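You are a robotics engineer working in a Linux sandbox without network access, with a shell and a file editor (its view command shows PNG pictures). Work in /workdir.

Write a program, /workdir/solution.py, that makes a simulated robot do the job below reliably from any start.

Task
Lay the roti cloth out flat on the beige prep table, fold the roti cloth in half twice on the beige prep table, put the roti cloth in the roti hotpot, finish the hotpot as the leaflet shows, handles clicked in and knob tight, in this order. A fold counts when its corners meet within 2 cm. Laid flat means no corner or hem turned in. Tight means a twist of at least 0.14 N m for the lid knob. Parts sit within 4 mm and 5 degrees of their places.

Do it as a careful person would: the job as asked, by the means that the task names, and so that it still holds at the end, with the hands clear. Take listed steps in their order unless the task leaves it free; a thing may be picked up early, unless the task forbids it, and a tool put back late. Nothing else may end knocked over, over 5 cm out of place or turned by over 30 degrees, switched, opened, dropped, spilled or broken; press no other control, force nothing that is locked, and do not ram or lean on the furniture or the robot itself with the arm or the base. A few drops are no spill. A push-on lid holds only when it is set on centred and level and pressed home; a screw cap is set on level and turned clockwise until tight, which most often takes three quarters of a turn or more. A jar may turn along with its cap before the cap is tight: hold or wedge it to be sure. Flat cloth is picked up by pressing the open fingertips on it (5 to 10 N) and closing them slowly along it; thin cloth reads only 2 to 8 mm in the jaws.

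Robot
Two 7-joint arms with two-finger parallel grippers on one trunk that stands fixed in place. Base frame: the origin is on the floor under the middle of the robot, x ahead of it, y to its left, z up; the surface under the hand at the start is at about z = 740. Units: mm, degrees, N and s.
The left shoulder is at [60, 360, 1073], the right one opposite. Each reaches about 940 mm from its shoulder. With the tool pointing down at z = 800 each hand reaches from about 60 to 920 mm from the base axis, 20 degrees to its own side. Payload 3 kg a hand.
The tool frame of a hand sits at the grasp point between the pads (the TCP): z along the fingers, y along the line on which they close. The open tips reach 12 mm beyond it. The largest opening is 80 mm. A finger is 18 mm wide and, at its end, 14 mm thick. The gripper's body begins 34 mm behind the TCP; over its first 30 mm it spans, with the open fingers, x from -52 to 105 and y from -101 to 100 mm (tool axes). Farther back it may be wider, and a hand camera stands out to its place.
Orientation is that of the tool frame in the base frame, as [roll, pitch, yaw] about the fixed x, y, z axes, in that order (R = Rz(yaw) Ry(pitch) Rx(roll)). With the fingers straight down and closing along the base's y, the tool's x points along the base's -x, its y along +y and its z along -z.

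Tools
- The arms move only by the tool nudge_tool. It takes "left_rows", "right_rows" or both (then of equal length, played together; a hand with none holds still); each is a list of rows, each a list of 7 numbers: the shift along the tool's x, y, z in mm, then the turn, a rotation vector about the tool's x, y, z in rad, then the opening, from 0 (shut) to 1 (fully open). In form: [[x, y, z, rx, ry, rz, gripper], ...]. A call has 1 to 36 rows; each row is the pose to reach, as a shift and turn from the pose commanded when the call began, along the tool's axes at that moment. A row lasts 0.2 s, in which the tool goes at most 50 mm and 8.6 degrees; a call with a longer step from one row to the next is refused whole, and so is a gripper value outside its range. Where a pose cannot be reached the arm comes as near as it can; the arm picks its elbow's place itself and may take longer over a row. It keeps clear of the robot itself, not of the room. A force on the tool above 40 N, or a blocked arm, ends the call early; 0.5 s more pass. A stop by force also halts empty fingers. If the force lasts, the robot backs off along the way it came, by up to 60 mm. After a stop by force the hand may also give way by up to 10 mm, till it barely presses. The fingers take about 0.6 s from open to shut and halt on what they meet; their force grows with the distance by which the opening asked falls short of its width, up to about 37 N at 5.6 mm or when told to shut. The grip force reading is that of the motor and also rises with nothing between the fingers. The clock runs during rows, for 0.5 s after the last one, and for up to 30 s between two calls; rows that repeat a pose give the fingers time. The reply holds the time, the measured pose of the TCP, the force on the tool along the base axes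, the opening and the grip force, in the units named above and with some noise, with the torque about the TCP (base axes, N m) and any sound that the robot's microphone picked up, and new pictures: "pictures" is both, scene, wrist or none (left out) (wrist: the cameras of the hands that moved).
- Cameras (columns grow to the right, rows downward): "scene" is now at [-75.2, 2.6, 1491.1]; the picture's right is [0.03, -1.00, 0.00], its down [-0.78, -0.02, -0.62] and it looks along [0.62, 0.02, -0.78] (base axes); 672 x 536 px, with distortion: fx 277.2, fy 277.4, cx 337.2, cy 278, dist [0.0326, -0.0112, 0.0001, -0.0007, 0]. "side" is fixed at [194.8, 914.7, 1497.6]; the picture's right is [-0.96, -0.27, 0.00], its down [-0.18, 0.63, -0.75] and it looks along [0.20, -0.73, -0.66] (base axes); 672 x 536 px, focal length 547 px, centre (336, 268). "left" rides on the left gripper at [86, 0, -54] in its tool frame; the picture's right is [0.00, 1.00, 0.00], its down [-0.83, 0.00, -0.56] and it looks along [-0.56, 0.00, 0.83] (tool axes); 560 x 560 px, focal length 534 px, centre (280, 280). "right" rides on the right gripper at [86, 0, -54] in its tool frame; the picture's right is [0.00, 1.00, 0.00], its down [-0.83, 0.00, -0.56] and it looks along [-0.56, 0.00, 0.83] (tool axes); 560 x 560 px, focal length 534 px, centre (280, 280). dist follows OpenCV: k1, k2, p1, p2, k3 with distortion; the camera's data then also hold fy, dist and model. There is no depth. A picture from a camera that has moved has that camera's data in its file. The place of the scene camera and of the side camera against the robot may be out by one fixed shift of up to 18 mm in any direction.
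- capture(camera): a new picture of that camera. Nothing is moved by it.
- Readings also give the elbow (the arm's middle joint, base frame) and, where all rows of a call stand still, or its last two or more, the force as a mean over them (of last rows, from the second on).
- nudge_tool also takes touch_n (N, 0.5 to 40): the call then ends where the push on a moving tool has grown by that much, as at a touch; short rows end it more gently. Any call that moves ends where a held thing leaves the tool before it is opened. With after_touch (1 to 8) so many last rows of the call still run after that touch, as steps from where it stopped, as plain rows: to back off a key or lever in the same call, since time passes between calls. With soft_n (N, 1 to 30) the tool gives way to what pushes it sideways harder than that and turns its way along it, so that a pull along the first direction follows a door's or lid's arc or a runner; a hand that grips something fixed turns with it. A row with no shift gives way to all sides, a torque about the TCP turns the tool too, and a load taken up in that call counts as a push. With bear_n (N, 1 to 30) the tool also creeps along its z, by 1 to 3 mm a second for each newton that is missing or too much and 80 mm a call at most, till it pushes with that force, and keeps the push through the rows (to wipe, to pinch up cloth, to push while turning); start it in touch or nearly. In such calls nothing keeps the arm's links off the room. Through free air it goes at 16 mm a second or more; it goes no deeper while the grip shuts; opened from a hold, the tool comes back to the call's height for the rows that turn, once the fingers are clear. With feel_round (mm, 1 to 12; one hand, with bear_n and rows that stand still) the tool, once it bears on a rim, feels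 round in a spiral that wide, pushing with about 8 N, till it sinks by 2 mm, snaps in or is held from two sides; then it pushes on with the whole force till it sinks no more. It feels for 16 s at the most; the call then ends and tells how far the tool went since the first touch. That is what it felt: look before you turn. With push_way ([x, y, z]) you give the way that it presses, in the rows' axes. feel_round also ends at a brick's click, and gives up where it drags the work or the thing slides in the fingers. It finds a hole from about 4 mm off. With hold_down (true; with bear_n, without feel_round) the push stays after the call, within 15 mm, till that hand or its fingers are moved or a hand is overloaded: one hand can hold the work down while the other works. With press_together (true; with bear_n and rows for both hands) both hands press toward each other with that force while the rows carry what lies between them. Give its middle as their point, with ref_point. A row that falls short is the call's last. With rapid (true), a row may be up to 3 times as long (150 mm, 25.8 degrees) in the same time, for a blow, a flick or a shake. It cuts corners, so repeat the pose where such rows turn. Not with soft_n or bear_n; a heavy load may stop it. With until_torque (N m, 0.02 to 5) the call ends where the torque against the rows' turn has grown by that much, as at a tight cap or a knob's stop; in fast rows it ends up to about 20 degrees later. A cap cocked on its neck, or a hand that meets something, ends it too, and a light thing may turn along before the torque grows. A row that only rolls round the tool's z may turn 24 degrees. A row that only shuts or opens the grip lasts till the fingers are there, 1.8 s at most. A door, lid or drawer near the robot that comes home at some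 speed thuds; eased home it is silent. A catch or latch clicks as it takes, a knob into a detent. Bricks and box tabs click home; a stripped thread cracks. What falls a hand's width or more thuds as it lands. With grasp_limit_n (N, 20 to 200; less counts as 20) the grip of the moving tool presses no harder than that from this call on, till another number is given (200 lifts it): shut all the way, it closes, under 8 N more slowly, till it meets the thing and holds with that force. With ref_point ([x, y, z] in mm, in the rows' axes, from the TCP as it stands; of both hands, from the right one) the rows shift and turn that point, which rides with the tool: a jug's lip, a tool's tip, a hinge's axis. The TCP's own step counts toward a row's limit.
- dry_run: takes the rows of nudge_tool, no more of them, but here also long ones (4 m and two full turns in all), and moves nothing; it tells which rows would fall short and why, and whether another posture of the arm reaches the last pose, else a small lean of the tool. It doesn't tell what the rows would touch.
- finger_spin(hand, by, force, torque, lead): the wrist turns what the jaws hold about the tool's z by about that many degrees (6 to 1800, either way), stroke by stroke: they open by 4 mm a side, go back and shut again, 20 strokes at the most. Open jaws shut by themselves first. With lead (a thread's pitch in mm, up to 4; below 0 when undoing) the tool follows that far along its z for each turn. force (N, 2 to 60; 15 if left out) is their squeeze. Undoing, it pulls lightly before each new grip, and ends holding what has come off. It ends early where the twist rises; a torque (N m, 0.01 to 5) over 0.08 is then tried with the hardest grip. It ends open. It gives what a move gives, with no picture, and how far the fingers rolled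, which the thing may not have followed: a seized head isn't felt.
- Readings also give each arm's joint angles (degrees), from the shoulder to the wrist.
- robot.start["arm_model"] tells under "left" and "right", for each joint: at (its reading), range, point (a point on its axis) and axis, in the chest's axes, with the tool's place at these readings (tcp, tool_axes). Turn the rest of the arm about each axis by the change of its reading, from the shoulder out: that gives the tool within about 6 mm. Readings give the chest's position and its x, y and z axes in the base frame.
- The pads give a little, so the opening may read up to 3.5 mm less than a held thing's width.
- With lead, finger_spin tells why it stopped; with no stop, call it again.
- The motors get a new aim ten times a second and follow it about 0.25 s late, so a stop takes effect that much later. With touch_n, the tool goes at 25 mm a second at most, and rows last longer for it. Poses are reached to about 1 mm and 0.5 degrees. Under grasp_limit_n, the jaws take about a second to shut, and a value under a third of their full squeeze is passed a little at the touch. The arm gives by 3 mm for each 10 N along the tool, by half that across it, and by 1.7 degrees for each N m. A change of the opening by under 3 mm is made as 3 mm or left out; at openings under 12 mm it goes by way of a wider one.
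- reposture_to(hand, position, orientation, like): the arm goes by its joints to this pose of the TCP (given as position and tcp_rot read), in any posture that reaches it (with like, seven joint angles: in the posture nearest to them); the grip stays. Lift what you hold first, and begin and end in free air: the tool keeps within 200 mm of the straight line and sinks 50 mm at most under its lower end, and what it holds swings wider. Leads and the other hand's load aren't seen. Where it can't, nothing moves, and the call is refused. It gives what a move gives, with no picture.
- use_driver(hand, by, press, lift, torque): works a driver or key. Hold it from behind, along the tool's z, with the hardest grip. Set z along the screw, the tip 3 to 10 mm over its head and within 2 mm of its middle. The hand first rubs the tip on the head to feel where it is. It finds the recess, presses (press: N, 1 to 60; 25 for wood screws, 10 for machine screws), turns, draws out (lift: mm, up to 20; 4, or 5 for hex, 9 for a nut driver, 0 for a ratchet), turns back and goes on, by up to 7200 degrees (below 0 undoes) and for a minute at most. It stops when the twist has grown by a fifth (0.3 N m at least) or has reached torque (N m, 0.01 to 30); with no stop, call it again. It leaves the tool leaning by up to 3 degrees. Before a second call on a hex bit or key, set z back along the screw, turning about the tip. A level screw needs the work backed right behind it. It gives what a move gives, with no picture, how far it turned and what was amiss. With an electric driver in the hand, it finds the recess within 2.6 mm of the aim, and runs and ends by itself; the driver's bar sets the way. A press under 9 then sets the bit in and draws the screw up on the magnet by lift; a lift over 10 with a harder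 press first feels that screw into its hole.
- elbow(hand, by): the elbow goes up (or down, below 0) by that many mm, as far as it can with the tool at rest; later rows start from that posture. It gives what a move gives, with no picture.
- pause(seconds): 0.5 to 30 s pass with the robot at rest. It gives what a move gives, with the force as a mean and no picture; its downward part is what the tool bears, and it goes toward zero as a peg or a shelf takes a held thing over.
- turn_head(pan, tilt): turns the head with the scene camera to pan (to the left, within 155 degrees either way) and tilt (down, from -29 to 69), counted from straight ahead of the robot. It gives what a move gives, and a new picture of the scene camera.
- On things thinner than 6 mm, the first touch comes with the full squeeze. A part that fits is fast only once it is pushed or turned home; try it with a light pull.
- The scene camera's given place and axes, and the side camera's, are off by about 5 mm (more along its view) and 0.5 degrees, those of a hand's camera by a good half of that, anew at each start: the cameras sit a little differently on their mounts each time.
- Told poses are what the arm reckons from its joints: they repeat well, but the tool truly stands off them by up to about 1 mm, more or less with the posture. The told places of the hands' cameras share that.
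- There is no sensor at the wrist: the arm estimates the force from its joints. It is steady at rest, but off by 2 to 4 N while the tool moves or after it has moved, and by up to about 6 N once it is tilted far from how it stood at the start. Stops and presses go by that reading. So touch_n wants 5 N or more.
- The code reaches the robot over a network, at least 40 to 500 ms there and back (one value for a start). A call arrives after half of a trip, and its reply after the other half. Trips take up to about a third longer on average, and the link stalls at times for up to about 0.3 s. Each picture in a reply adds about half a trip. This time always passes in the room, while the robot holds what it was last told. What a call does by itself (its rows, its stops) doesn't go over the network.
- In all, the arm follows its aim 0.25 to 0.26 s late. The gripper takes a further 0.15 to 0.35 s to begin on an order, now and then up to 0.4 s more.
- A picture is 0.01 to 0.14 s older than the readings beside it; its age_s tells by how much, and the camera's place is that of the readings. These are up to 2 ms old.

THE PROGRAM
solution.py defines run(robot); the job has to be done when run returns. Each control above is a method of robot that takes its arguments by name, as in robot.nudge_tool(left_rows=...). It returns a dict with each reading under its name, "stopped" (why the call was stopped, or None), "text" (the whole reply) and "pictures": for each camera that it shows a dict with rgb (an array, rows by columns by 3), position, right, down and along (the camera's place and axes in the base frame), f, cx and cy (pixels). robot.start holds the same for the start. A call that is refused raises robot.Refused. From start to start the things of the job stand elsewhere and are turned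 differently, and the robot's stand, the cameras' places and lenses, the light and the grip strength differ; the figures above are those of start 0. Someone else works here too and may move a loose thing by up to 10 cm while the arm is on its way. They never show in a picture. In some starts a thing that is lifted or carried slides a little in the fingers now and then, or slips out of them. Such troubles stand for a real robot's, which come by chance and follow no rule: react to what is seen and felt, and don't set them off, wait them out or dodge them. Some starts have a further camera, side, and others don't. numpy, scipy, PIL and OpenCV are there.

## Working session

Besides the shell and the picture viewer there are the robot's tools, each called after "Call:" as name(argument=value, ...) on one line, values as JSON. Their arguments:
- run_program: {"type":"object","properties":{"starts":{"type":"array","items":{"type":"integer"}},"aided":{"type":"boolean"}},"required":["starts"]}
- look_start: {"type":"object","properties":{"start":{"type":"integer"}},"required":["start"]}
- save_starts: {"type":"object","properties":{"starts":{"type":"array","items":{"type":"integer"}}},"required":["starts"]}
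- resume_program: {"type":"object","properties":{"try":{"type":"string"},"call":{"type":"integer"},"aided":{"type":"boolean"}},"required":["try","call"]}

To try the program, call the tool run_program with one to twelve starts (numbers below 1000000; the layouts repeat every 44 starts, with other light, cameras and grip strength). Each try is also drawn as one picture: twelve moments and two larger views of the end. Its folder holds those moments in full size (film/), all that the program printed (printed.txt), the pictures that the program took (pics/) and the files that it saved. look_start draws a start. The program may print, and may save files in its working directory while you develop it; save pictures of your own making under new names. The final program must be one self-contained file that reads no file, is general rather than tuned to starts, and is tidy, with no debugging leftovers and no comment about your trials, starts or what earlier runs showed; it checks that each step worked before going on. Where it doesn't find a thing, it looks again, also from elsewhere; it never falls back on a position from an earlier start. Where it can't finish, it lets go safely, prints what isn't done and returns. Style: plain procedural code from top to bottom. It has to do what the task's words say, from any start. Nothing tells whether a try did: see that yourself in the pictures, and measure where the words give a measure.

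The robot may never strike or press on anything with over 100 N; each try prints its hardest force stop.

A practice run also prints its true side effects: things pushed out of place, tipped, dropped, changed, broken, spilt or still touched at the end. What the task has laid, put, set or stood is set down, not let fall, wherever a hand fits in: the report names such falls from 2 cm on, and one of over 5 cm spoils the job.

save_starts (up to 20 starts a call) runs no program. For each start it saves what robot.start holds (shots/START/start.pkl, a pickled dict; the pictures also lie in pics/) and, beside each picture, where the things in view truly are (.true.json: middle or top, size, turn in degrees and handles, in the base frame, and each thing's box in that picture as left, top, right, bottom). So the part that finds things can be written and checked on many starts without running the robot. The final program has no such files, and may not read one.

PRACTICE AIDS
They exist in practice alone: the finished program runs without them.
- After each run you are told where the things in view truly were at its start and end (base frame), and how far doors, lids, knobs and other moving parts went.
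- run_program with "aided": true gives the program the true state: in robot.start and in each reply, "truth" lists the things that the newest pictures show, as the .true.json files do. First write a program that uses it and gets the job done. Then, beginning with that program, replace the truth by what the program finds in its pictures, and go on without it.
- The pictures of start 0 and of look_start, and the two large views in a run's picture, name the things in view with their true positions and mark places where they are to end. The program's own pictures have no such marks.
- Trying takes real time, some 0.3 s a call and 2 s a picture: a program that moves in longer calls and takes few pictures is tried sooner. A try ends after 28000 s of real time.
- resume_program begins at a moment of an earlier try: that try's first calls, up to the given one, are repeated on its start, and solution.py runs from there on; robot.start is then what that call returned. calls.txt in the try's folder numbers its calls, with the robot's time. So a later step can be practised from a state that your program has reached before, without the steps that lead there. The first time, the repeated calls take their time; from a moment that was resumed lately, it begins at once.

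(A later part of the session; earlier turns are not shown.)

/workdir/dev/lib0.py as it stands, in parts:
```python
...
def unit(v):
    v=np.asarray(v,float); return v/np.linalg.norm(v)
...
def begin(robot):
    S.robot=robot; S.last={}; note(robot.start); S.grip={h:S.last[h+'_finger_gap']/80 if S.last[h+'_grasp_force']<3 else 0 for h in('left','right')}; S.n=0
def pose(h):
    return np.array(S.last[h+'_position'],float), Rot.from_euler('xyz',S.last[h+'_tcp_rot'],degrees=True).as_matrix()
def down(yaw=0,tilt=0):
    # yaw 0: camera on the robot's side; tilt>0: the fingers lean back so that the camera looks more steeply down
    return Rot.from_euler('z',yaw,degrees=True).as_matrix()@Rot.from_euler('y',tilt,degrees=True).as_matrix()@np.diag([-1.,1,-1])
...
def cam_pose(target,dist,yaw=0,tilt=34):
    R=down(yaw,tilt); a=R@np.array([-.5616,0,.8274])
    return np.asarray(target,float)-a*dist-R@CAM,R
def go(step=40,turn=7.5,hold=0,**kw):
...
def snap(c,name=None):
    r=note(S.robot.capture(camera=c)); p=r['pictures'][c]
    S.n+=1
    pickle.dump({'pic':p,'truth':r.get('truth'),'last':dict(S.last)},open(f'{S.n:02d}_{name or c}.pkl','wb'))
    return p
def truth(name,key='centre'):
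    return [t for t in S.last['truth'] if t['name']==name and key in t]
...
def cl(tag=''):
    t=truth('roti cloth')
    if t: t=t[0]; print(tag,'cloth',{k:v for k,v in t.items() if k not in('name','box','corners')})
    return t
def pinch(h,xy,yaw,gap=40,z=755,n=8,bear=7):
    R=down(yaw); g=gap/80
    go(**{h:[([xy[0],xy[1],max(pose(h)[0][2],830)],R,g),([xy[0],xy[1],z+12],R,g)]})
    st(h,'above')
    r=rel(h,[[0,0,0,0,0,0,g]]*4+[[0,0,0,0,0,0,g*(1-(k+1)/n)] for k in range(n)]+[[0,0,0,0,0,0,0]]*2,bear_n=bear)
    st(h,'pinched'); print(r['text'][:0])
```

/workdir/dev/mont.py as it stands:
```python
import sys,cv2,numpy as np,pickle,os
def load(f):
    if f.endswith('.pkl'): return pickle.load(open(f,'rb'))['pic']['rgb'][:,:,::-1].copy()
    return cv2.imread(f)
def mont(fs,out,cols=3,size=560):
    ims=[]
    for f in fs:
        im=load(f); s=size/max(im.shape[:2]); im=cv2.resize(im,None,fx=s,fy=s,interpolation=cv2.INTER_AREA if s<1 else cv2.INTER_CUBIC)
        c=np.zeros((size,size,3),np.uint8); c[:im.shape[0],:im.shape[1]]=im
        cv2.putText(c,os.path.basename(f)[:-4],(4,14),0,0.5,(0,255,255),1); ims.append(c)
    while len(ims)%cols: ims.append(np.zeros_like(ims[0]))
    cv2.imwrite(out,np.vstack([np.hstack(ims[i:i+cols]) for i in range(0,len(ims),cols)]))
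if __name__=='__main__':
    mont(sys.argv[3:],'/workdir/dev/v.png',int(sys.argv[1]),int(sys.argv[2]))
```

Call:
run_program(starts=[0], aided=true)

```text
start 0: the program ran to its end; ended at 36 s after 16 calls; force stops 0; side effects: none; picture: runs/005_start0/film.png
truly, at the start (base frame, mm): roti cloth middle [502.0, 112.0, 754.0], its own corners [[405.0, 108.0, 741.0], [485.0, 157.0, 741.0], [635.0, 146.0, 741.0], [540.0, 54.0, 803.0]], 29% lying open; beige prep table top [645.0, -180.0, 740.0], turned -90.0 degrees; roti hotpot top [487.0, -90.0, 752.0], turned 168.0 degrees; roti hotpot middle [487.0, -90.0, 775.0], turned 168.0 degrees; hotpot lid middle [488.0, -652.0, 758.0], turned 89.0 degrees; lid knob middle [350.0, -384.0, 758.0], turned -96.0 degrees; hotpot handle middle [398.0, -389.0, 778.0], turned -96.0 degrees; hotpot handle middle [462.0, -395.0, 778.0], turned -96.0 degrees; handle tray middle [410.0, -390.0, 750.0], turned -96.0 degrees; hotpot leaflet middle [807.0, -46.0, 873.0], turned -92.0 degrees
truly, at the end (base frame, mm): roti cloth middle [545.0, 318.0, 750.0], its own corners [[470.0, 284.0, 741.0], [553.0, 343.0, 741.0], [737.0, 327.0, 754.0], [568.0, 331.0, 743.0]], 38% lying open; roti hotpot top [487.0, -90.0, 752.0], turned 168.0 degrees; roti hotpot middle [487.0, -90.0, 775.0], turned 168.0 degrees; hotpot lid middle [488.0, -652.0, 758.0], turned 89.0 degrees; lid knob middle [350.0, -384.0, 758.0], turned -96.0 degrees; hotpot handle middle [398.0, -389.0, 778.0], turned -96.0 degrees; hotpot handle middle [462.0, -395.0, 778.0], turned -96.0 degrees; hotpot leaflet middle [807.0, -46.0, 873.0], turned -92.0 degrees
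start cloth {'centre': [502.0, 112.0, 754.0], 'top_z': 803.0, 'own_corners': [[405.0, 108.0, 741.0], [485.0, 157.0, 741.0], [635.0, 146.0, 741.0], [540.0, 54.0, 803.0]], 'lies_open': 0.29}
above t=2.9 pos=[619.5, 134.4, 763.2] rot=[179.9, 0.0, -180.0] F=[1.8, 0.1, -0.6] T=[-0.21, 0.15, -0.05] gap=40.0 gf=0.0 stop=None
pinched t=12.6 pos=[620.9, 134.6, 753.5] rot=[-179.8, 0.1, 180.0] F=[2.3, 0.0, 7.1] T=[-0.12, 0.11, -0.06] gap=2.5 gf=4.0 stop=None

left off by 3.2 [620.3 135.1 810.4] [620.9 134.6 813.5]
lift t=14.6 pos=[620.3, 135.1, 810.4] rot=[-180.0, -0.2, -180.0] F=[0.2, -0.5, -0.8] T=[-0.17, -0.14, 0.0] gap=1.9 gf=37.3 stop=None
hang t=20.3 pos=[518.6, 329.8, 1129.9] rot=[-179.9, 0.0, 180.0] F=[-0.8, -0.5, -0.1] T=[0.04, -0.09, -0.09] gap=1.9 gf=37.1 stop=None
hang cloth {'centre': [496.0, 319.0, 954.0], 'top_z': 1133.0, 'own_corners': [[466.0, 263.0, 783.0], [553.0, 315.0, 910.0], [529.0, 329.0, 1133.0], [530.0, 290.0, 885.0]], 'lies_open': 0.13}
hang2 cloth {'centre': [495.0, 330.0, 954.0], 'top_z': 1132.0, 'own_corners': [[474.0, 285.0, 779.0], [551.0, 335.0, 907.0], [529.0, 329.0, 1132.0], [525.0, 314.0, 881.0]], 'lies_open': 0.12}
laid t=31.2 pos=[721.8, 328.8, 756.6] rot=[-179.9, 0.5, -179.9] F=[0.3, -0.5, 0.3] T=[-0.11, -0.03, -0.04] gap=1.9 gf=37.0 stop=None
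laid cloth {'centre': [545.0, 318.0, 750.0], 'top_z': 775.0, 'own_corners': [[470.0, 284.0, 741.0], [553.0, 343.0, 741.0], [737.0, 327.0, 754.0], [568.0, 331.0, 743.0]], 'lies_open': 0.38}
```

```bash
cd /workdir; d=$(ls -d runs/*/ | tail -1); python3 dev/mont.py 4 450 $d/*.pkl
```

```text
(no output)
```

View /workdir/dev/v.png

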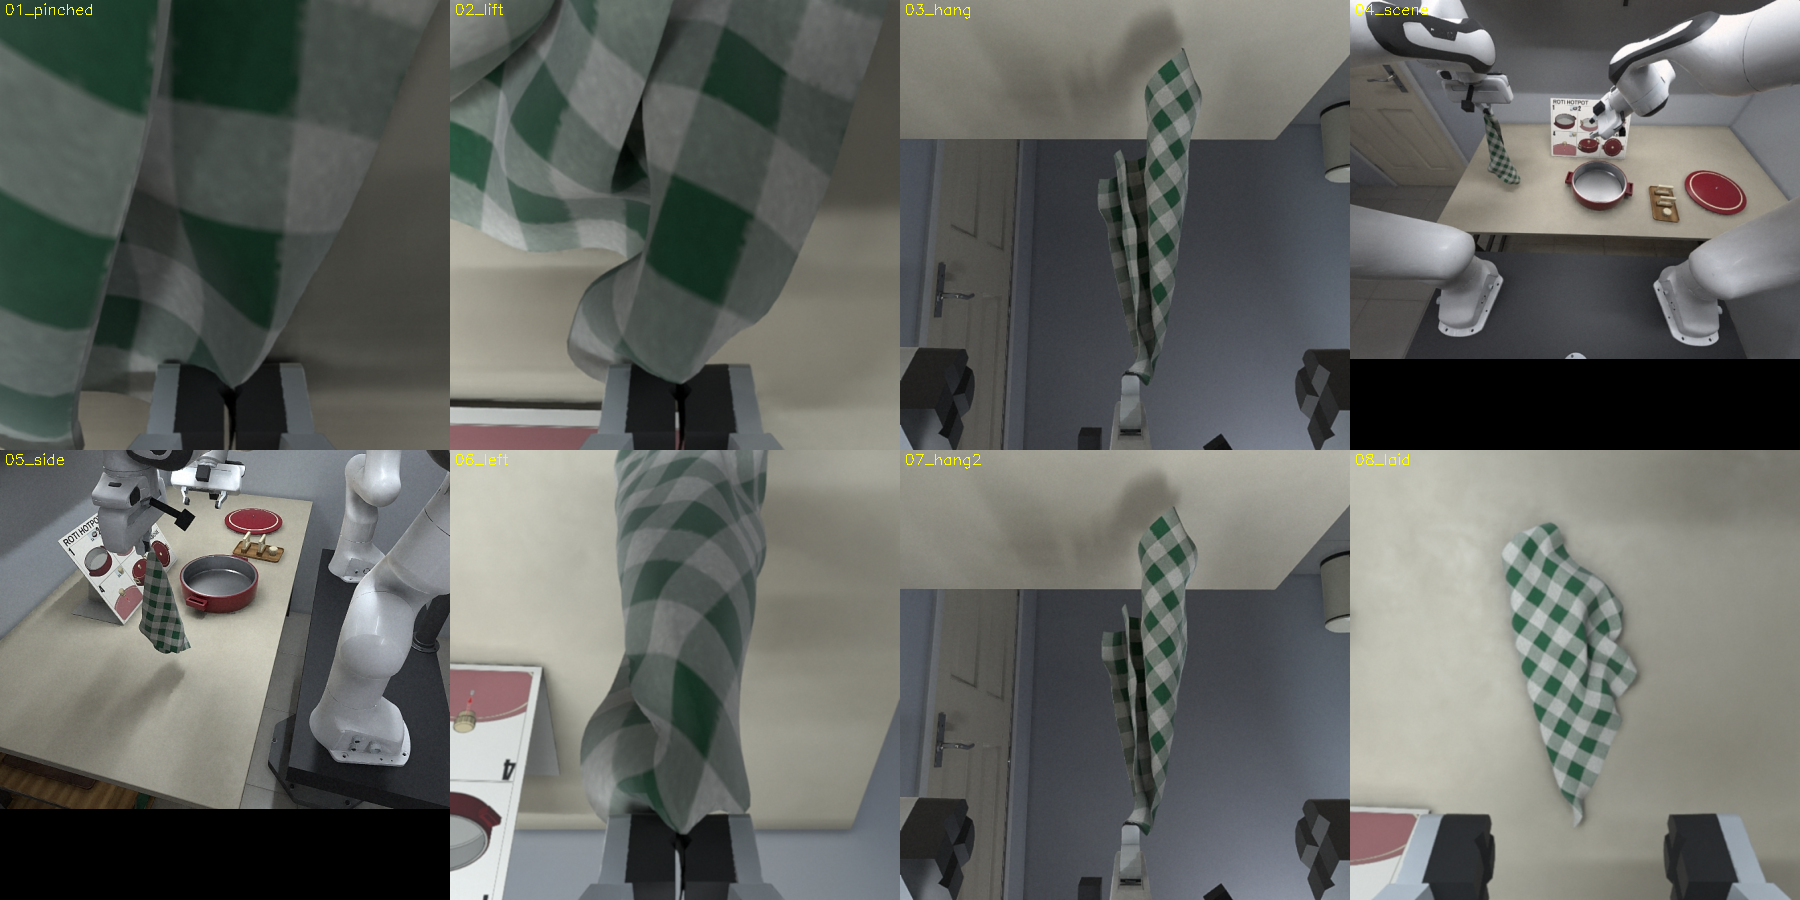

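```bash
cd /workdir; which gcc g++ cc clang tcc; python3 -c "import numba" ; python3 -m pip list 2>/dev/null | head -40
cat > dev/e3.py <<'E'
def lay(h,start,end,R,z0=1010):
    start=np.array(start,float); end=np.array(end,float)
    go(**{h:[([*start,1140],R)]},step=40,hold=3)
    go(**{h:[([*start,1090],R),([*(start+(end-start)*.85),790],R),([*end,758],R)]},step=25)
def run(robot):
    begin(robot)
    c=cl('start'); pot=truth('roti hotpot')[0]['centre']
    tab=truth('beige prep table','top'); xf=tab[0]['top'][0]-390
    yw=pot[1]+430
    pinch('left',c['centre'][:2],90,50,765)
    p,R=pose('left')
    go(left=([p[0],p[1]+30,1000],R))
    lay('left',[xf+470,yw],[xf+100,yw],down(0))
    go(left=[(None,None,.5)],hold=2); go(left=[(pose('left')[0]+[0,0,60],),cam_pose([xf+270,yw,740],450,0,34)]); snap('left','laid1'); c=cl('laid1')
    oc=np.array(c['own_corners']); A=oc[np.argmax(oc[:,0])]; d=unit((np.array(c['centre'])-A)[:2])
    yaw=np.degrees(np.arctan2(-d[1],-d[0]))
    pinch('left',A[:2]+d*16,yaw,36,748)
    p,R=pose('left')
    go(left=[([p[0]-150,p[1],1000],R),([xf+150,yw,1140],down(0))],right=cam_pose([xf+150,yw,960],480,90,-45),hold=4)
    snap('right','hang'); cl('hang')
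    lay('left',[xf+100,yw],[xf+480,yw],down(0))
    go(left=[(None,None,.5)],hold=2); go(left=[(pose('left')[0]+[0,0,60],),cam_pose([xf+300,yw,740],450,0,34)]); snap('left','laid2'); c=cl('laid2')
E
cat dev/lib0.py dev/e3.py > solution.py
```

```text
which: no gcc in (/usr/local/sbin:/usr/local/bin:/usr/sbin:/usr/bin:/sbin:/bin)
which: no g++ in (/usr/local/sbin:/usr/local/bin:/usr/sbin:/usr/bin:/sbin:/bin)
which: no cc in (/usr/local/sbin:/usr/local/bin:/usr/sbin:/usr/bin:/sbin:/bin)
which: no clang in (/usr/local/sbin:/usr/local/bin:/usr/sbin:/usr/bin:/sbin:/bin)
which: no tcc in (/usr/local/sbin:/usr/local/bin:/usr/sbin:/usr/bin:/sbin:/bin)
Traceback (most recent call last):
  File "<string>", line 1, in <module>
    import numba
ModuleNotFoundError: No module named 'numba'
```

Call:
run_program(starts=[0,1,2,4,5,6], aided=true)

```text
start 0: the program ran to its end; ended at 67 s after 17 calls; force stops 0; side effects: none; picture: runs/006_start0/film.png
truly, at the start (base frame, mm): roti cloth middle [502.0, 112.0, 754.0], its own corners [[405.0, 108.0, 741.0], [485.0, 157.0, 741.0], [635.0, 146.0, 741.0], [540.0, 54.0, 803.0]], 29% lying open; beige prep table top [645.0, -180.0, 740.0], turned -90.0 degrees; roti hotpot top [487.0, -90.0, 752.0], turned 168.0 degrees; roti hotpot middle [487.0, -90.0, 775.0], turned 168.0 degrees; hotpot lid middle [488.0, -652.0, 758.0], turned 89.0 degrees; lid knob middle [350.0, -384.0, 758.0], turned -96.0 degrees; hotpot handle middle [398.0, -389.0, 778.0], turned -96.0 degrees; hotpot handle middle [462.0, -395.0, 778.0], turned -96.0 degrees; handle tray middle [410.0, -390.0, 750.0], turned -96.0 degrees; hotpot leaflet middle [807.0, -46.0, 873.0], turned -92.0 degrees
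truly, at the end (base frame, mm): roti cloth middle [503.0, 124.0, 749.0], its own corners [[408.0, 95.0, 741.0], [480.0, 162.0, 741.0], [631.0, 160.0, 741.0], [592.0, 120.0, 749.0]], 27% lying open; roti hotpot top [487.0, -90.0, 752.0], turned 168.0 degrees; roti hotpot middle [487.0, -90.0, 775.0], turned 168.0 degrees; hotpot lid middle [488.0, -652.0, 758.0], turned 89.0 degrees; lid knob middle [350.0, -384.0, 758.0], turned -96.0 degrees; hotpot handle middle [398.0, -389.0, 778.0], turned -96.0 degrees; hotpot handle middle [462.0, -395.0, 778.0], turned -96.0 degrees
start cloth {'centre': [502.0, 112.0, 754.0], 'top_z': 803.0, 'own_corners': [[405.0, 108.0, 741.0], [485.0, 157.0, 741.0], [635.0, 146.0, 741.0], [540.0, 54.0, 803.0]], 'lies_open': 0.29}
above t=7.0 pos=[502.0, 112.4, 776.2] rot=[179.8, 0.1, -90.0] F=[0.4, -0.1, 1.0] T=[-0.08, 0.02, -0.06] gap=49.0 gf=0.0 stop=None
pinched t=21.2 pos=[502.6, 111.5, 754.8] rot=[-179.7, -0.1, -89.9] F=[0.9, 1.7, 6.9] T=[-0.27, -0.05, -0.09] gap=5.2 gf=5.0 stop=None

stopped: stopped in row 4 (left hand): the held thing left the tool; the commanded pose is now the measured one
left off by 143.4 [502.5 125.  857.6] [ 502.6  141.5 1000. ]
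laid1 cloth {'centre': [505.0, 118.0, 749.0], 'top_z': 786.0, 'own_corners': [[408.0, 96.0, 741.0], [481.0, 162.0, 741.0], [636.0, 140.0, 741.0], [591.0, 102.0, 751.0]], 'lies_open': 0.27}
above t=42.2 pos=[619.0, 135.8, 761.5] rot=[-179.7, -0.3, -170.5] F=[0.5, 0.9, -0.1] T=[-0.2, 0.06, -0.04] gap=37.0 gf=0.1 stop=None
pinched t=47.8 pos=[620.3, 135.3, 754.3] rot=[-179.5, 0.0, -170.3] F=[0.4, -0.1, 7.2] T=[-0.25, 0.09, -0.06] gap=0.0 gf=26.8 stop=None

hang cloth {'centre': [503.0, 124.0, 749.0], 'top_z': 787.0, 'own_corners': [[408.0, 95.0, 741.0], [480.0, 162.0, 741.0], [631.0, 160.0, 741.0], [592.0, 120.0, 749.0]], 'lies_open': 0.27}
laid2 cloth {'centre': [503.0, 124.0, 749.0], 'top_z': 787.0, 'own_corners': [[408.0, 95.0, 741.0], [480.0, 162.0, 741.0], [631.0, 160.0, 741.0], [592.0, 120.0, 749.0]], 'lies_open': 0.27}

start 1: the program ran to its end; ended at 62 s after 17 calls; force stops 1, the hardest at 40 N; side effects: none; picture: runs/006_start1/film.png
truly, at the start (base frame, mm): roti cloth middle [619.0, 146.0, 754.0], its own corners [[537.0, 171.0, 741.0], [633.0, 205.0, 741.0], [769.0, 177.0, 741.0], [629.0, 73.0, 742.0]], 34% lying open; beige prep table top [745.0, -180.0, 740.0], turned -90.0 degrees; roti hotpot top [572.0, -145.0, 752.0], turned -91.0 degrees; roti hotpot middle [572.0, -145.0, 775.0], turned -91.0 degrees; hotpot lid middle [613.0, -685.0, 758.0], turned 37.0 degrees; lid knob middle [446.0, -397.0, 758.0], turned -90.0 degrees; hotpot handle middle [494.0, -397.0, 778.0], turned -90.0 degrees; hotpot handle middle [558.0, -397.0, 778.0], turned -90.0 degrees; handle tray middle [506.0, -397.0, 750.0], turned -90.0 degrees; hotpot leaflet middle [888.0, 20.0, 873.0], turned -85.0 degrees
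truly, at the end (base frame, mm): roti cloth middle [631.0, 299.0, 751.0], its own corners [[812.0, 291.0, 754.0], [627.0, 255.0, 741.0], [457.0, 307.0, 741.0], [574.0, 350.0, 741.0]], 35% lying open; roti hotpot top [572.0, -145.0, 752.0], turned -91.0 degrees; roti hotpot middle [572.0, -145.0, 775.0], turned -91.0 degrees; hotpot lid middle [613.0, -685.0, 758.0], turned 37.0 degrees; lid knob middle [446.0, -397.0, 758.0], turned -90.0 degrees; hotpot handle middle [494.0, -397.0, 778.0], turned -90.0 degrees; hotpot handle middle [558.0, -397.0, 778.0], turned -90.0 degrees; hotpot leaflet middle [890.0, 20.0, 873.0], turned -86.0 degrees
start cloth {'centre': [619.0, 146.0, 754.0], 'top_z': 784.0, 'own_corners': [[537.0, 171.0, 741.0], [633.0, 205.0, 741.0], [769.0, 177.0, 741.0], [629.0, 73.0, 742.0]], 'lies_open': 0.34}
above t=4.6 pos=[618.9, 145.8, 776.5] rot=[179.9, 0.1, -90.1] F=[-0.3, 1.3, -1.0] T=[-0.15, 0.18, -0.11] gap=50.0 gf=0.0 stop=None
pinched t=14.4 pos=[619.8, 145.3, 757.1] rot=[179.9, -0.3, -90.0] F=[-3.2, 1.6, 7.7] T=[-0.3, -0.21, -0.07] gap=7.1 gf=5.6 stop=None

left off by 4.0 [618.7 174.9 996.2] [ 619.8  175.3 1000. ]
left off by 15.7 [ 812.5  279.4 1132.3] [ 825.  285. 1140.]
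left off by 5.5 [456.8 284.6 763.2] [455. 285. 758.]
left off by 8.5 [ 666.4  285.1 1088.8] [ 664.79073287  285.         1097.13617134]
laid1 cloth {'centre': [482.0, 284.0, 751.0], 'top_z': 785.0, 'own_corners': [[584.0, 377.0, 750.0], [505.0, 244.0, 774.0], [542.0, 199.0, 741.0], [510.0, 252.0, 743.0]], 'lies_open': 0.28}
above t=35.5 pos=[571.8, 366.6, 760.5] rot=[179.8, 0.1, -137.7] F=[0.2, 1.9, 0.8] T=[-0.25, 0.28, -0.06] gap=36.9 gf=0.1 stop=None
pinched t=45.0 pos=[572.5, 366.6, 753.5] rot=[179.7, 0.1, -137.6] F=[-0.6, 0.7, 6.9] T=[-0.12, 0.15, -0.09] gap=3.0 gf=7.4 stop=None

left off by 4.1 [ 503.4  285.9 1136.3] [ 505.  285. 1140.]
hang cloth {'centre': [477.0, 283.0, 976.0], 'top_z': 1140.0, 'own_corners': [[514.0, 286.0, 1140.0], [436.0, 248.0, 915.0], [471.0, 285.0, 802.0], [517.0, 297.0, 916.0]], 'lies_open': 0.09}
stopped: stopped in row 24 (left hand): the force on the tool passed its limit at 40 N (the readings are from after the stop); the commanded pose is now the measured one
left off by 41.0 [799.2 285.9 777.9] [835. 285. 758.]
left off by 9.9 [ 697.9  286.2 1087.8] [ 694.79073287  285.         1097.13617134]
laid2 cloth {'centre': [631.0, 299.0, 751.0], 'top_z': 774.0, 'own_corners': [[812.0, 291.0, 754.0], [627.0, 255.0, 741.0], [457.0, 307.0, 741.0], [574.0, 350.0, 741.0]], 'lies_open': 0.35}

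start 2: the program ran to its end; ended at 67 s after 17 calls; force stops 0; side effects: none; picture: runs/006_start2/film.png
truly, at the start (base frame, mm): roti cloth middle [456.0, 64.0, 763.0], its own corners [[363.0, 93.0, 741.0], [482.0, 95.0, 741.0], [580.0, 89.0, 741.0], [436.0, -8.0, 798.0]], 29% lying open; beige prep table top [645.0, -180.0, 740.0], turned -90.0 degrees; roti hotpot top [498.0, -133.0, 752.0], turned -164.0 degrees; roti hotpot middle [498.0, -133.0, 775.0], turned -164.0 degrees; hotpot lid middle [427.0, -714.0, 758.0], turned 55.0 degrees; lid knob middle [385.0, -400.0, 758.0], turned -90.0 degrees; hotpot handle middle [433.0, -400.0, 778.0], turned -90.0 degrees; hotpot handle middle [497.0, -400.0, 778.0], turned -90.0 degrees; handle tray middle [445.0, -400.0, 750.0], turned -90.0 degrees; hotpot leaflet middle [811.0, -6.0, 873.0], turned -87.0 degrees
truly, at the end (base frame, mm): roti cloth middle [368.0, 315.0, 755.0], its own corners [[381.0, 363.0, 741.0], [434.0, 298.0, 750.0], [426.0, 267.0, 743.0], [288.0, 359.0, 741.0]], 28% lying open; beige prep table top [645.0, -180.0, 740.0], turned -90.0 degrees; roti hotpot top [498.0, -133.0, 752.0], turned -164.0 degrees; roti hotpot middle [498.0, -133.0, 775.0], turned -164.0 degrees; hotpot lid middle [427.0, -714.0, 758.0], turned 55.0 degrees; lid knob middle [385.0, -400.0, 758.0], turned -90.0 degrees; hotpot handle middle [433.0, -400.0, 778.0], turned -90.0 degrees; hotpot handle middle [497.0, -400.0, 778.0], turned -90.0 degrees
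start cloth {'centre': [456.0, 64.0, 763.0], 'top_z': 818.0, 'own_corners': [[363.0, 93.0, 741.0], [482.0, 95.0, 741.0], [580.0, 89.0, 741.0], [436.0, -8.0, 798.0]], 'lies_open': 0.29}
above t=5.3 pos=[455.3, 64.4, 776.3] rot=[-179.9, 0.2, -90.0] F=[2.0, -1.0, -0.4] T=[0.3, 0.22, -0.07] gap=50.2 gf=0.1 stop=None
pinched t=14.4 pos=[456.3, 64.2, 760.1] rot=[-179.9, 0.2, -89.9] F=[-0.9, 0.9, 6.9] T=[0.0, 0.08, -0.05] gap=6.1 gf=7.3 stop=None

left off by 5.4 [355. 299. 763.] [355. 297. 758.]
left off by 6.6 [ 566.6  295.6 1090.9] [ 564.79073287  297.         1097.13617134]
laid1 cloth {'centre': [368.0, 317.0, 754.0], 'top_z': 785.0, 'own_corners': [[382.0, 356.0, 741.0], [467.0, 319.0, 741.0], [426.0, 273.0, 742.0], [289.0, 358.0, 741.0]], 'lies_open': 0.29}
above t=42.9 pos=[450.9, 318.8, 759.2] rot=[179.9, -0.4, -178.5] F=[2.3, 0.8, 0.9] T=[0.17, 0.31, 0.12] gap=26.2 gf=0.1 stop=None
pinched t=49.2 pos=[450.9, 318.9, 753.5] rot=[-180.0, 0.0, -178.7] F=[1.7, 0.6, 6.1] T=[0.08, 0.28, 0.01] gap=0.0 gf=22.1 stop=None

hang cloth {'centre': [368.0, 315.0, 755.0], 'top_z': 792.0, 'own_corners': [[381.0, 363.0, 741.0], [434.0, 298.0, 750.0], [426.0, 267.0, 743.0], [288.0, 359.0, 741.0]], 'lies_open': 0.28}
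laid2 cloth {'centre': [368.0, 315.0, 755.0], 'top_z': 792.0, 'own_corners': [[381.0, 363.0, 741.0], [434.0, 298.0, 750.0], [426.0, 267.0, 743.0], [288.0, 359.0, 741.0]], 'lies_open': 0.28}

start 4: the program ran to its end; ended at 56 s after 17 calls; force stops 0; side effects: none; picture: runs/006_start4/film.png
truly, at the start (base frame, mm): roti cloth middle [416.0, 126.0, 751.0], its own corners [[334.0, 155.0, 741.0], [404.0, 191.0, 741.0], [571.0, 117.0, 741.0], [396.0, 52.0, 741.0]], 37% lying open; beige prep table top [645.0, -180.0, 740.0], turned -90.0 degrees; roti hotpot top [454.0, -100.0, 752.0], turned 91.0 degrees; roti hotpot middle [454.0, -100.0, 775.0], turned 91.0 degrees; hotpot lid middle [473.0, -692.0, 758.0], turned 85.0 degrees; lid knob middle [384.0, -369.0, 758.0], turned -72.0 degrees; hotpot handle middle [430.0, -354.0, 778.0], turned -72.0 degrees; hotpot handle middle [491.0, -335.0, 778.0], turned -72.0 degrees; handle tray middle [442.0, -351.0, 750.0], turned -72.0 degrees; hotpot leaflet middle [803.0, -31.0, 873.0], turned -76.0 degrees; mould tray middle [900.0, 50.0, 1463.0], turned -90.0 degrees
truly, at the end (base frame, mm): roti cloth middle [619.0, 325.0, 757.0], its own corners [[745.0, 331.0, 746.0], [743.0, 353.0, 741.0], [562.0, 372.0, 741.0], [485.0, 336.0, 741.0]], 28% lying open; beige prep table top [645.0, -180.0, 740.0], turned -90.0 degrees; roti hotpot top [454.0, -100.0, 752.0], turned 91.0 degrees; roti hotpot middle [454.0, -100.0, 775.0], turned 91.0 degrees; hotpot lid middle [473.0, -692.0, 758.0], turned 85.0 degrees; lid knob middle [384.0, -369.0, 758.0], turned -72.0 degrees; hotpot handle middle [430.0, -354.0, 778.0], turned -72.0 degrees; hotpot handle middle [491.0, -335.0, 778.0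], turned -72.0 degrees
start cloth {'centre': [416.0, 126.0, 751.0], 'top_z': 784.0, 'own_corners': [[334.0, 155.0, 741.0], [404.0, 191.0, 741.0], [571.0, 117.0, 741.0], [396.0, 52.0, 741.0]], 'lies_open': 0.37}
above t=6.2 pos=[415.7, 126.3, 776.8] rot=[-179.9, -0.1, -90.0] F=[1.6, -0.3, -1.1] T=[0.07, 0.22, 0.06] gap=48.9 gf=0.1 stop=None
pinched t=10.8 pos=[416.6, 126.0, 755.6] rot=[-179.9, -0.3, -89.8] F=[0.6, 0.6, 6.4] T=[-0.01, 0.19, -0.01] gap=1.8 gf=33.0 stop=None

laid1 cloth {'centre': [397.0, 340.0, 751.0], 'top_z': 783.0, 'own_corners': [[503.0, 312.0, 741.0], [500.0, 333.0, 741.0], [457.0, 339.0, 741.0], [361.0, 361.0, 741.0]], 'lies_open': 0.27}
above t=30.9 pos=[486.7, 317.8, 760.3] rot=[179.7, -0.4, 165.0] F=[1.3, 1.3, -1.6] T=[-0.13, 0.04, -0.1] gap=36.9 gf=0.0 stop=None
pinched t=39.6 pos=[487.7, 316.9, 753.8] rot=[179.4, 0.0, 165.3] F=[1.7, 2.2, 7.8] T=[0.01, 0.04, -0.05] gap=2.9 gf=5.9 stop=None

left off by 4.1 [ 406.   333.4 1137.9] [ 405.  330. 1140.]
hang cloth {'centre': [380.0, 325.0, 1034.0], 'top_z': 1151.0, 'own_corners': [[415.0, 342.0, 1115.0], [411.0, 343.0, 1114.0], [394.0, 372.0, 957.0], [393.0, 353.0, 908.0]], 'lies_open': 0.15}
left off by 4.0 [733.5 333.7 758. ] [735. 330. 758.]
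laid2 cloth {'centre': [619.0, 325.0, 757.0], 'top_z': 804.0, 'own_corners': [[745.0, 331.0, 746.0], [743.0, 353.0, 741.0], [562.0, 372.0, 741.0], [485.0, 336.0, 741.0]], 'lies_open': 0.28}

start 5: the program ran to its end; ended at 65 s after 17 calls; force stops 0; side effects: none; picture: runs/006_start5/film.png
truly, at the start (base frame, mm): roti cloth middle [552.0, 181.0, 753.0], its own corners [[446.0, 172.0, 741.0], [514.0, 250.0, 741.0], [675.0, 265.0, 741.0], [617.0, 69.0, 741.0]], 39% lying open; beige prep table top [645.0, -130.0, 740.0], turned -90.0 degrees; roti hotpot top [472.0, -30.0, 752.0], turned -146.0 degrees; roti hotpot middle [472.0, -30.0, 775.0], turned -146.0 degrees; hotpot lid middle [459.0, -643.0, 758.0], turned -175.0 degrees; lid knob middle [399.0, -344.0, 758.0], turned -97.0 degrees; hotpot handle middle [446.0, -349.0, 778.0], turned -97.0 degrees; hotpot handle middle [510.0, -356.0, 778.0], turned -97.0 degrees; handle tray middle [458.0, -350.0, 750.0], turned -97.0 degrees; hotpot leaflet middle [804.0, 44.0, 873.0], turned -90.0 degrees
truly, at the end (base frame, mm): roti cloth middle [603.0, 405.0, 749.0], its own corners [[485.0, 382.0, 741.0], [730.0, 404.0, 743.0], [753.0, 400.0, 752.0], [559.0, 367.0, 741.0]], 45% lying open; beige prep table top [645.0, -130.0, 740.0], turned -90.0 degrees; roti hotpot top [472.0, -30.0, 752.0], turned -146.0 degrees; roti hotpot middle [472.0, -30.0, 775.0], turned -146.0 degrees; hotpot lid middle [459.0, -643.0, 758.0], turned -175.0 degrees; lid knob middle [399.0, -344.0, 758.0], turned -97.0 degrees; hotpot handle middle [446.0, -349.0, 778.0], turned -97.0 degrees; hotpot handle middle [510.0, -356.0, 778.0], turned -97.0 degrees
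start cloth {'centre': [552.0, 181.0, 753.0], 'top_z': 781.0, 'own_corners': [[446.0, 172.0, 741.0], [514.0, 250.0, 741.0], [675.0, 265.0, 741.0], [617.0, 69.0, 741.0]], 'lies_open': 0.39}
above t=4.8 pos=[552.2, 181.7, 777.4] rot=[-179.9, 0.0, -90.1] F=[0.3, -0.8, 1.8] T=[0.02, -0.05, 0.08] gap=50.0 gf=0.0 stop=None
pinched t=13.9 pos=[552.0, 181.2, 759.1] rot=[-179.7, 0.0, -90.0] F=[-0.2, -0.1, 7.1] T=[0.09, -0.15, 0.08] gap=5.9 gf=6.5 stop=None

left off by 6.8 [356.9 401.8 764.3] [355. 400. 758.]
left off by 10.9 [ 566.6  399.  1086.4] [ 564.79073287  400.         1097.13617134]
laid1 cloth {'centre': [389.0, 398.0, 751.0], 'top_z': 775.0, 'own_corners': [[464.0, 458.0, 759.0], [465.0, 387.0, 741.0], [481.0, 384.0, 741.0], [407.0, 325.0, 741.0]], 'lies_open': 0.23}
above t=36.9 pos=[465.6, 385.5, 760.5] rot=[-179.7, -0.1, 171.3] F=[-0.9, -1.5, 1.3] T=[0.15, -0.15, 0.15] gap=36.8 gf=0.0 stop=None
pinched t=46.1 pos=[465.9, 385.2, 753.5] rot=[-179.7, 0.2, 171.2] F=[1.8, -0.9, 7.2] T=[0.06, 0.11, 0.1] gap=3.5 gf=4.6 stop=None

hang cloth {'centre': [376.0, 401.0, 1020.0], 'top_z': 1143.0, 'own_corners': [[433.0, 402.0, 872.0], [402.0, 399.0, 1125.0], [421.0, 399.0, 1140.0], [388.0, 392.0, 922.0]], 'lies_open': 0.11}
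laid2 cloth {'centre': [603.0, 405.0, 749.0], 'top_z': 789.0, 'own_corners': [[485.0, 382.0, 741.0], [730.0, 404.0, 743.0], [753.0, 400.0, 752.0], [559.0, 367.0, 741.0]], 'lies_open': 0.45}

start 6: the program ran to its end; ended at 60 s after 17 calls; force stops 0; side effects: none; picture: runs/006_start6/film.png
truly, at the start (base frame, mm): roti cloth middle [505.0, 249.0, 751.0], its own corners [[406.0, 242.0, 741.0], [497.0, 288.0, 741.0], [640.0, 293.0, 741.0], [596.0, 192.0, 747.0]], 31% lying open; beige prep table top [645.0, -30.0, 740.0], turned -90.0 degrees; roti hotpot top [486.0, 68.0, 752.0], turned 100.0 degrees; roti hotpot middle [486.0, 68.0, 775.0], turned 100.0 degrees; hotpot lid middle [400.0, -535.0, 758.0], turned -125.0 degrees; lid knob middle [343.0, -213.0, 758.0], turned -96.0 degrees; hotpot handle middle [391.0, -218.0, 778.0], turned -96.0 degrees; hotpot handle middle [454.0, -225.0, 778.0], turned -96.0 degrees; handle tray middle [403.0, -219.0, 750.0], turned -96.0 degrees; hotpot leaflet middle [809.0, 116.0, 873.0], turned -83.0 degrees
truly, at the end (base frame, mm): roti cloth middle [553.0, 509.0, 751.0], its own corners [[536.0, 486.0, 741.0], [721.0, 494.0, 744.0], [576.0, 499.0, 741.0], [403.0, 508.0, 741.0]], 53% lying open; roti hotpot top [486.0, 68.0, 752.0], turned 100.0 degrees; roti hotpot middle [486.0, 68.0, 775.0], turned 100.0 degrees; hotpot lid middle [400.0, -535.0, 758.0], turned -125.0 degrees; lid knob middle [343.0, -213.0, 758.0], turned -96.0 degrees; hotpot handle middle [391.0, -218.0, 778.0], turned -96.0 degrees; hotpot handle middle [454.0, -225.0, 778.0], turned -96.0 degrees
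start cloth {'centre': [505.0, 249.0, 751.0], 'top_z': 790.0, 'own_corners': [[406.0, 242.0, 741.0], [497.0, 288.0, 741.0], [640.0, 293.0, 741.0], [596.0, 192.0, 747.0]], 'lies_open': 0.31}
above t=4.7 pos=[504.6, 248.4, 777.3] rot=[-180.0, 0.1, -89.9] F=[-0.7, 1.0, -0.4] T=[-0.11, -0.07, 0.07] gap=49.9 gf=0.2 stop=None
pinched t=14.3 pos=[504.8, 248.1, 754.8] rot=[-180.0, -0.1, -90.2] F=[0.4, 1.6, 7.3] T=[-0.1, 0.11, 0.14] gap=5.9 gf=4.7 stop=None

left off by 5.3 [356.6 498.4 763. ] [355. 498. 758.]
left off by 8.9 [ 565.   497.3 1088.3] [ 564.79073287  498.         1097.13617134]
laid1 cloth {'centre': [385.0, 500.0, 751.0], 'top_z': 787.0, 'own_corners': [[404.0, 598.0, 741.0], [432.0, 484.0, 743.0], [470.0, 496.0, 750.0], [386.0, 471.0, 740.0]], 'lies_open': 0.26}
above t=36.4 pos=[454.3, 496.5, 760.3] rot=[-179.9, 0.0, 177.2] F=[-0.3, 2.1, -0.2] T=[-0.16, -0.14, 0.06] gap=37.4 gf=0.1 stop=None
pinched t=41.6 pos=[454.6, 496.5, 753.8] rot=[-179.7, 0.0, 177.3] F=[-0.5, 2.6, 3.6] T=[-0.21, -0.06, -0.01] gap=1.5 gf=39.1 stop=None

hang cloth {'centre': [382.0, 505.0, 976.0], 'top_z': 1158.0, 'own_corners': [[421.0, 502.0, 897.0], [394.0, 497.0, 1125.0], [411.0, 525.0, 937.0], [352.0, 494.0, 804.0]], 'lies_open': 0.19}
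laid2 cloth {'centre': [553.0, 509.0, 751.0], 'top_z': 776.0, 'own_corners': [[536.0, 486.0, 741.0], [721.0, 494.0, 744.0], [576.0, 499.0, 741.0], [403.0, 508.0, 741.0]], 'lies_open': 0.53}
```

```bash
cd /workdir; ls -d runs/*; python3 dev/mont.py 6 320 $(for d in $(ls -d runs/*/ | tail -6); do ls $d*.pkl; done)
```

```text
runs/002_start1
runs/004_start0
runs/005_start0
runs/006_start0
runs/006_start1
runs/006_start2
runs/006_start4
runs/006_start5
runs/006_start6
```

View /workdir/dev/v.png

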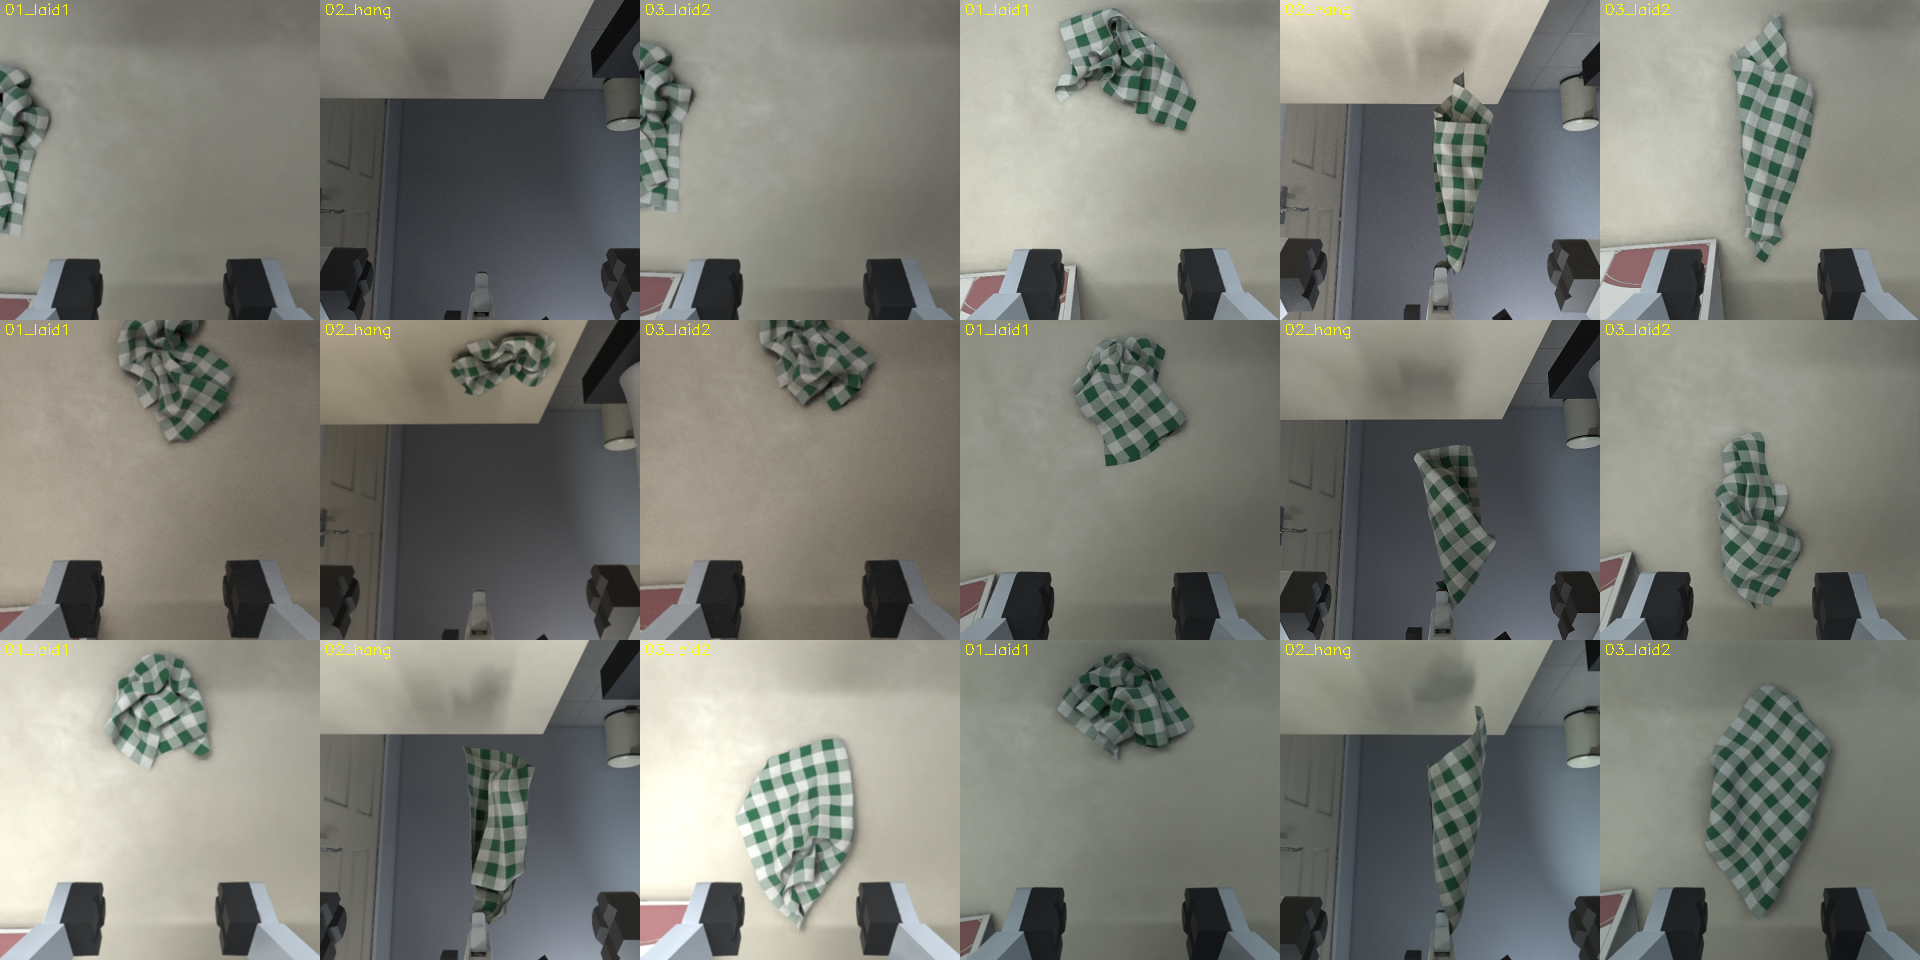

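```bash
cd /workdir; cat >> dev/lib0.py <<'E'
import builtins
def print(*a,**k):
    with open('log.txt','a') as f: builtins.print(*a,file=f,**k)
E
cat > dev/e4.py <<'E'
def run(robot):
    begin(robot)
    c=cl('start'); pot=truth('roti hotpot')[0]; tray=truth('handle tray')[0]; lid=truth('hotpot lid')[0]['centre']
    r=robot.dry_run(right_rows=[[0,300,200,0,0,0,1],[-200,700,250,0,0,0,1],[-200,700,250,0,0,3,1]]); print(r)
    cc=c['centre']
    go(left=cam_pose([cc[0],cc[1],740],430,0,28),right=cam_pose([lid[0],lid[1],760],330,0,30),hold=1); snap('left','cloth'); snap('right','lid')
    go(left=([330,520,1080],down(0)),right=cam_pose([*tray['centre'][:2],780],290,0,30),hold=1); snap('right','tray')
    go(right=cam_pose([*pot['centre'][:2],800],370,20,25),hold=1); snap('right','pot')
    go(right=([330,-560,1080],down(0)),hold=1); snap('scene','scene')
E
cat dev/lib0.py dev/e4.py > solution.py
cat > dev/vis.py <<'E'
import numpy as np, cv2, pickle, glob, os, sys
def project(p,P):
    P=np.asarray(P,float)-p['position']; z=P@p['along']; x=P@p['right']/z; y=P@p['down']/z
    if 'dist' in p:
        k1,k2,p1,p2,k3=p['dist']; r=x*x+y*y; g=1+k1*r+k2*r*r+k3*r**3
        x,y=x*g+2*p1*x*y+p2*(r+2*x*x),y*g+p1*(r+2*y*y)+2*p2*x*y
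    return np.stack([p['cx']+p['f']*x,p['cy']+p.get('fy',p['f'])*y],-1)
def top(p,c,half=200,s=1.,z=742):
    n=int(2*half*s); a=half-(np.arange(n)+.5)/s
    X,Y=np.meshgrid(c[0]+a,c[1]+a,indexing='ij')
    uv=(project(p,np.stack([X,Y,np.full_like(X,z)],-1))-.5).astype(np.float32)
    return cv2.remap(p['rgb'],uv[...,0],uv[...,1],cv2.INTER_CUBIC)[:,:,::-1].copy()
def clothview(f,half=200,s=1.):
    d=pickle.load(open(f,'rb')); t=[t for t in (d.get('truth') or []) if t['name']=='roti cloth']
    p=d['pic']
    if t: c=t[0]['centre']
    else: c=p['position']+p['along']*(742-p['position'][2])/p['along'][2]
    im=top(p,c,half,s)
    if t:
        for i,k in enumerate(t[0]['own_corners']):
            q=p['position']+(np.array(k)-p['position'])*(742-p['position'][2])/(k[2]-p['position'][2])
            u=(int((half-(q[1]-c[1]))*s),int((half-(q[0]-c[0]))*s))
            cv2.circle(im,u,3,(0,0,255),1); cv2.putText(im,f'{i}'+(f'+{int(k[2]-741)}' if k[2]>743 else ''),(u[0]+4,u[1]-4),0,.45,(0,0,255),1)
        cv2.putText(im,f"{t[0].get('lies_open')}",(4,30),0,.45,(0,255,255),1)
    cv2.putText(im,f.split('/')[-2].split('_')[-1]+' '+os.path.basename(f)[:-4],(4,14),0,.45,(0,255,255),1)
    return im
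def grid(ims,cols,out='/workdir/dev/v.png'):
    ims=list(ims)
    while len(ims)%cols: ims.append(np.zeros_like(ims[0]))
    cv2.imwrite(out,np.vstack([np.hstack(ims[i:i+cols]) for i in range(0,len(ims),cols)]))
if __name__=='__main__':
    grid([clothview(f,int(sys.argv[2]),float(sys.argv[3])) for f in sys.argv[4:]],int(sys.argv[1]))
E
```

```text
(no output)
```

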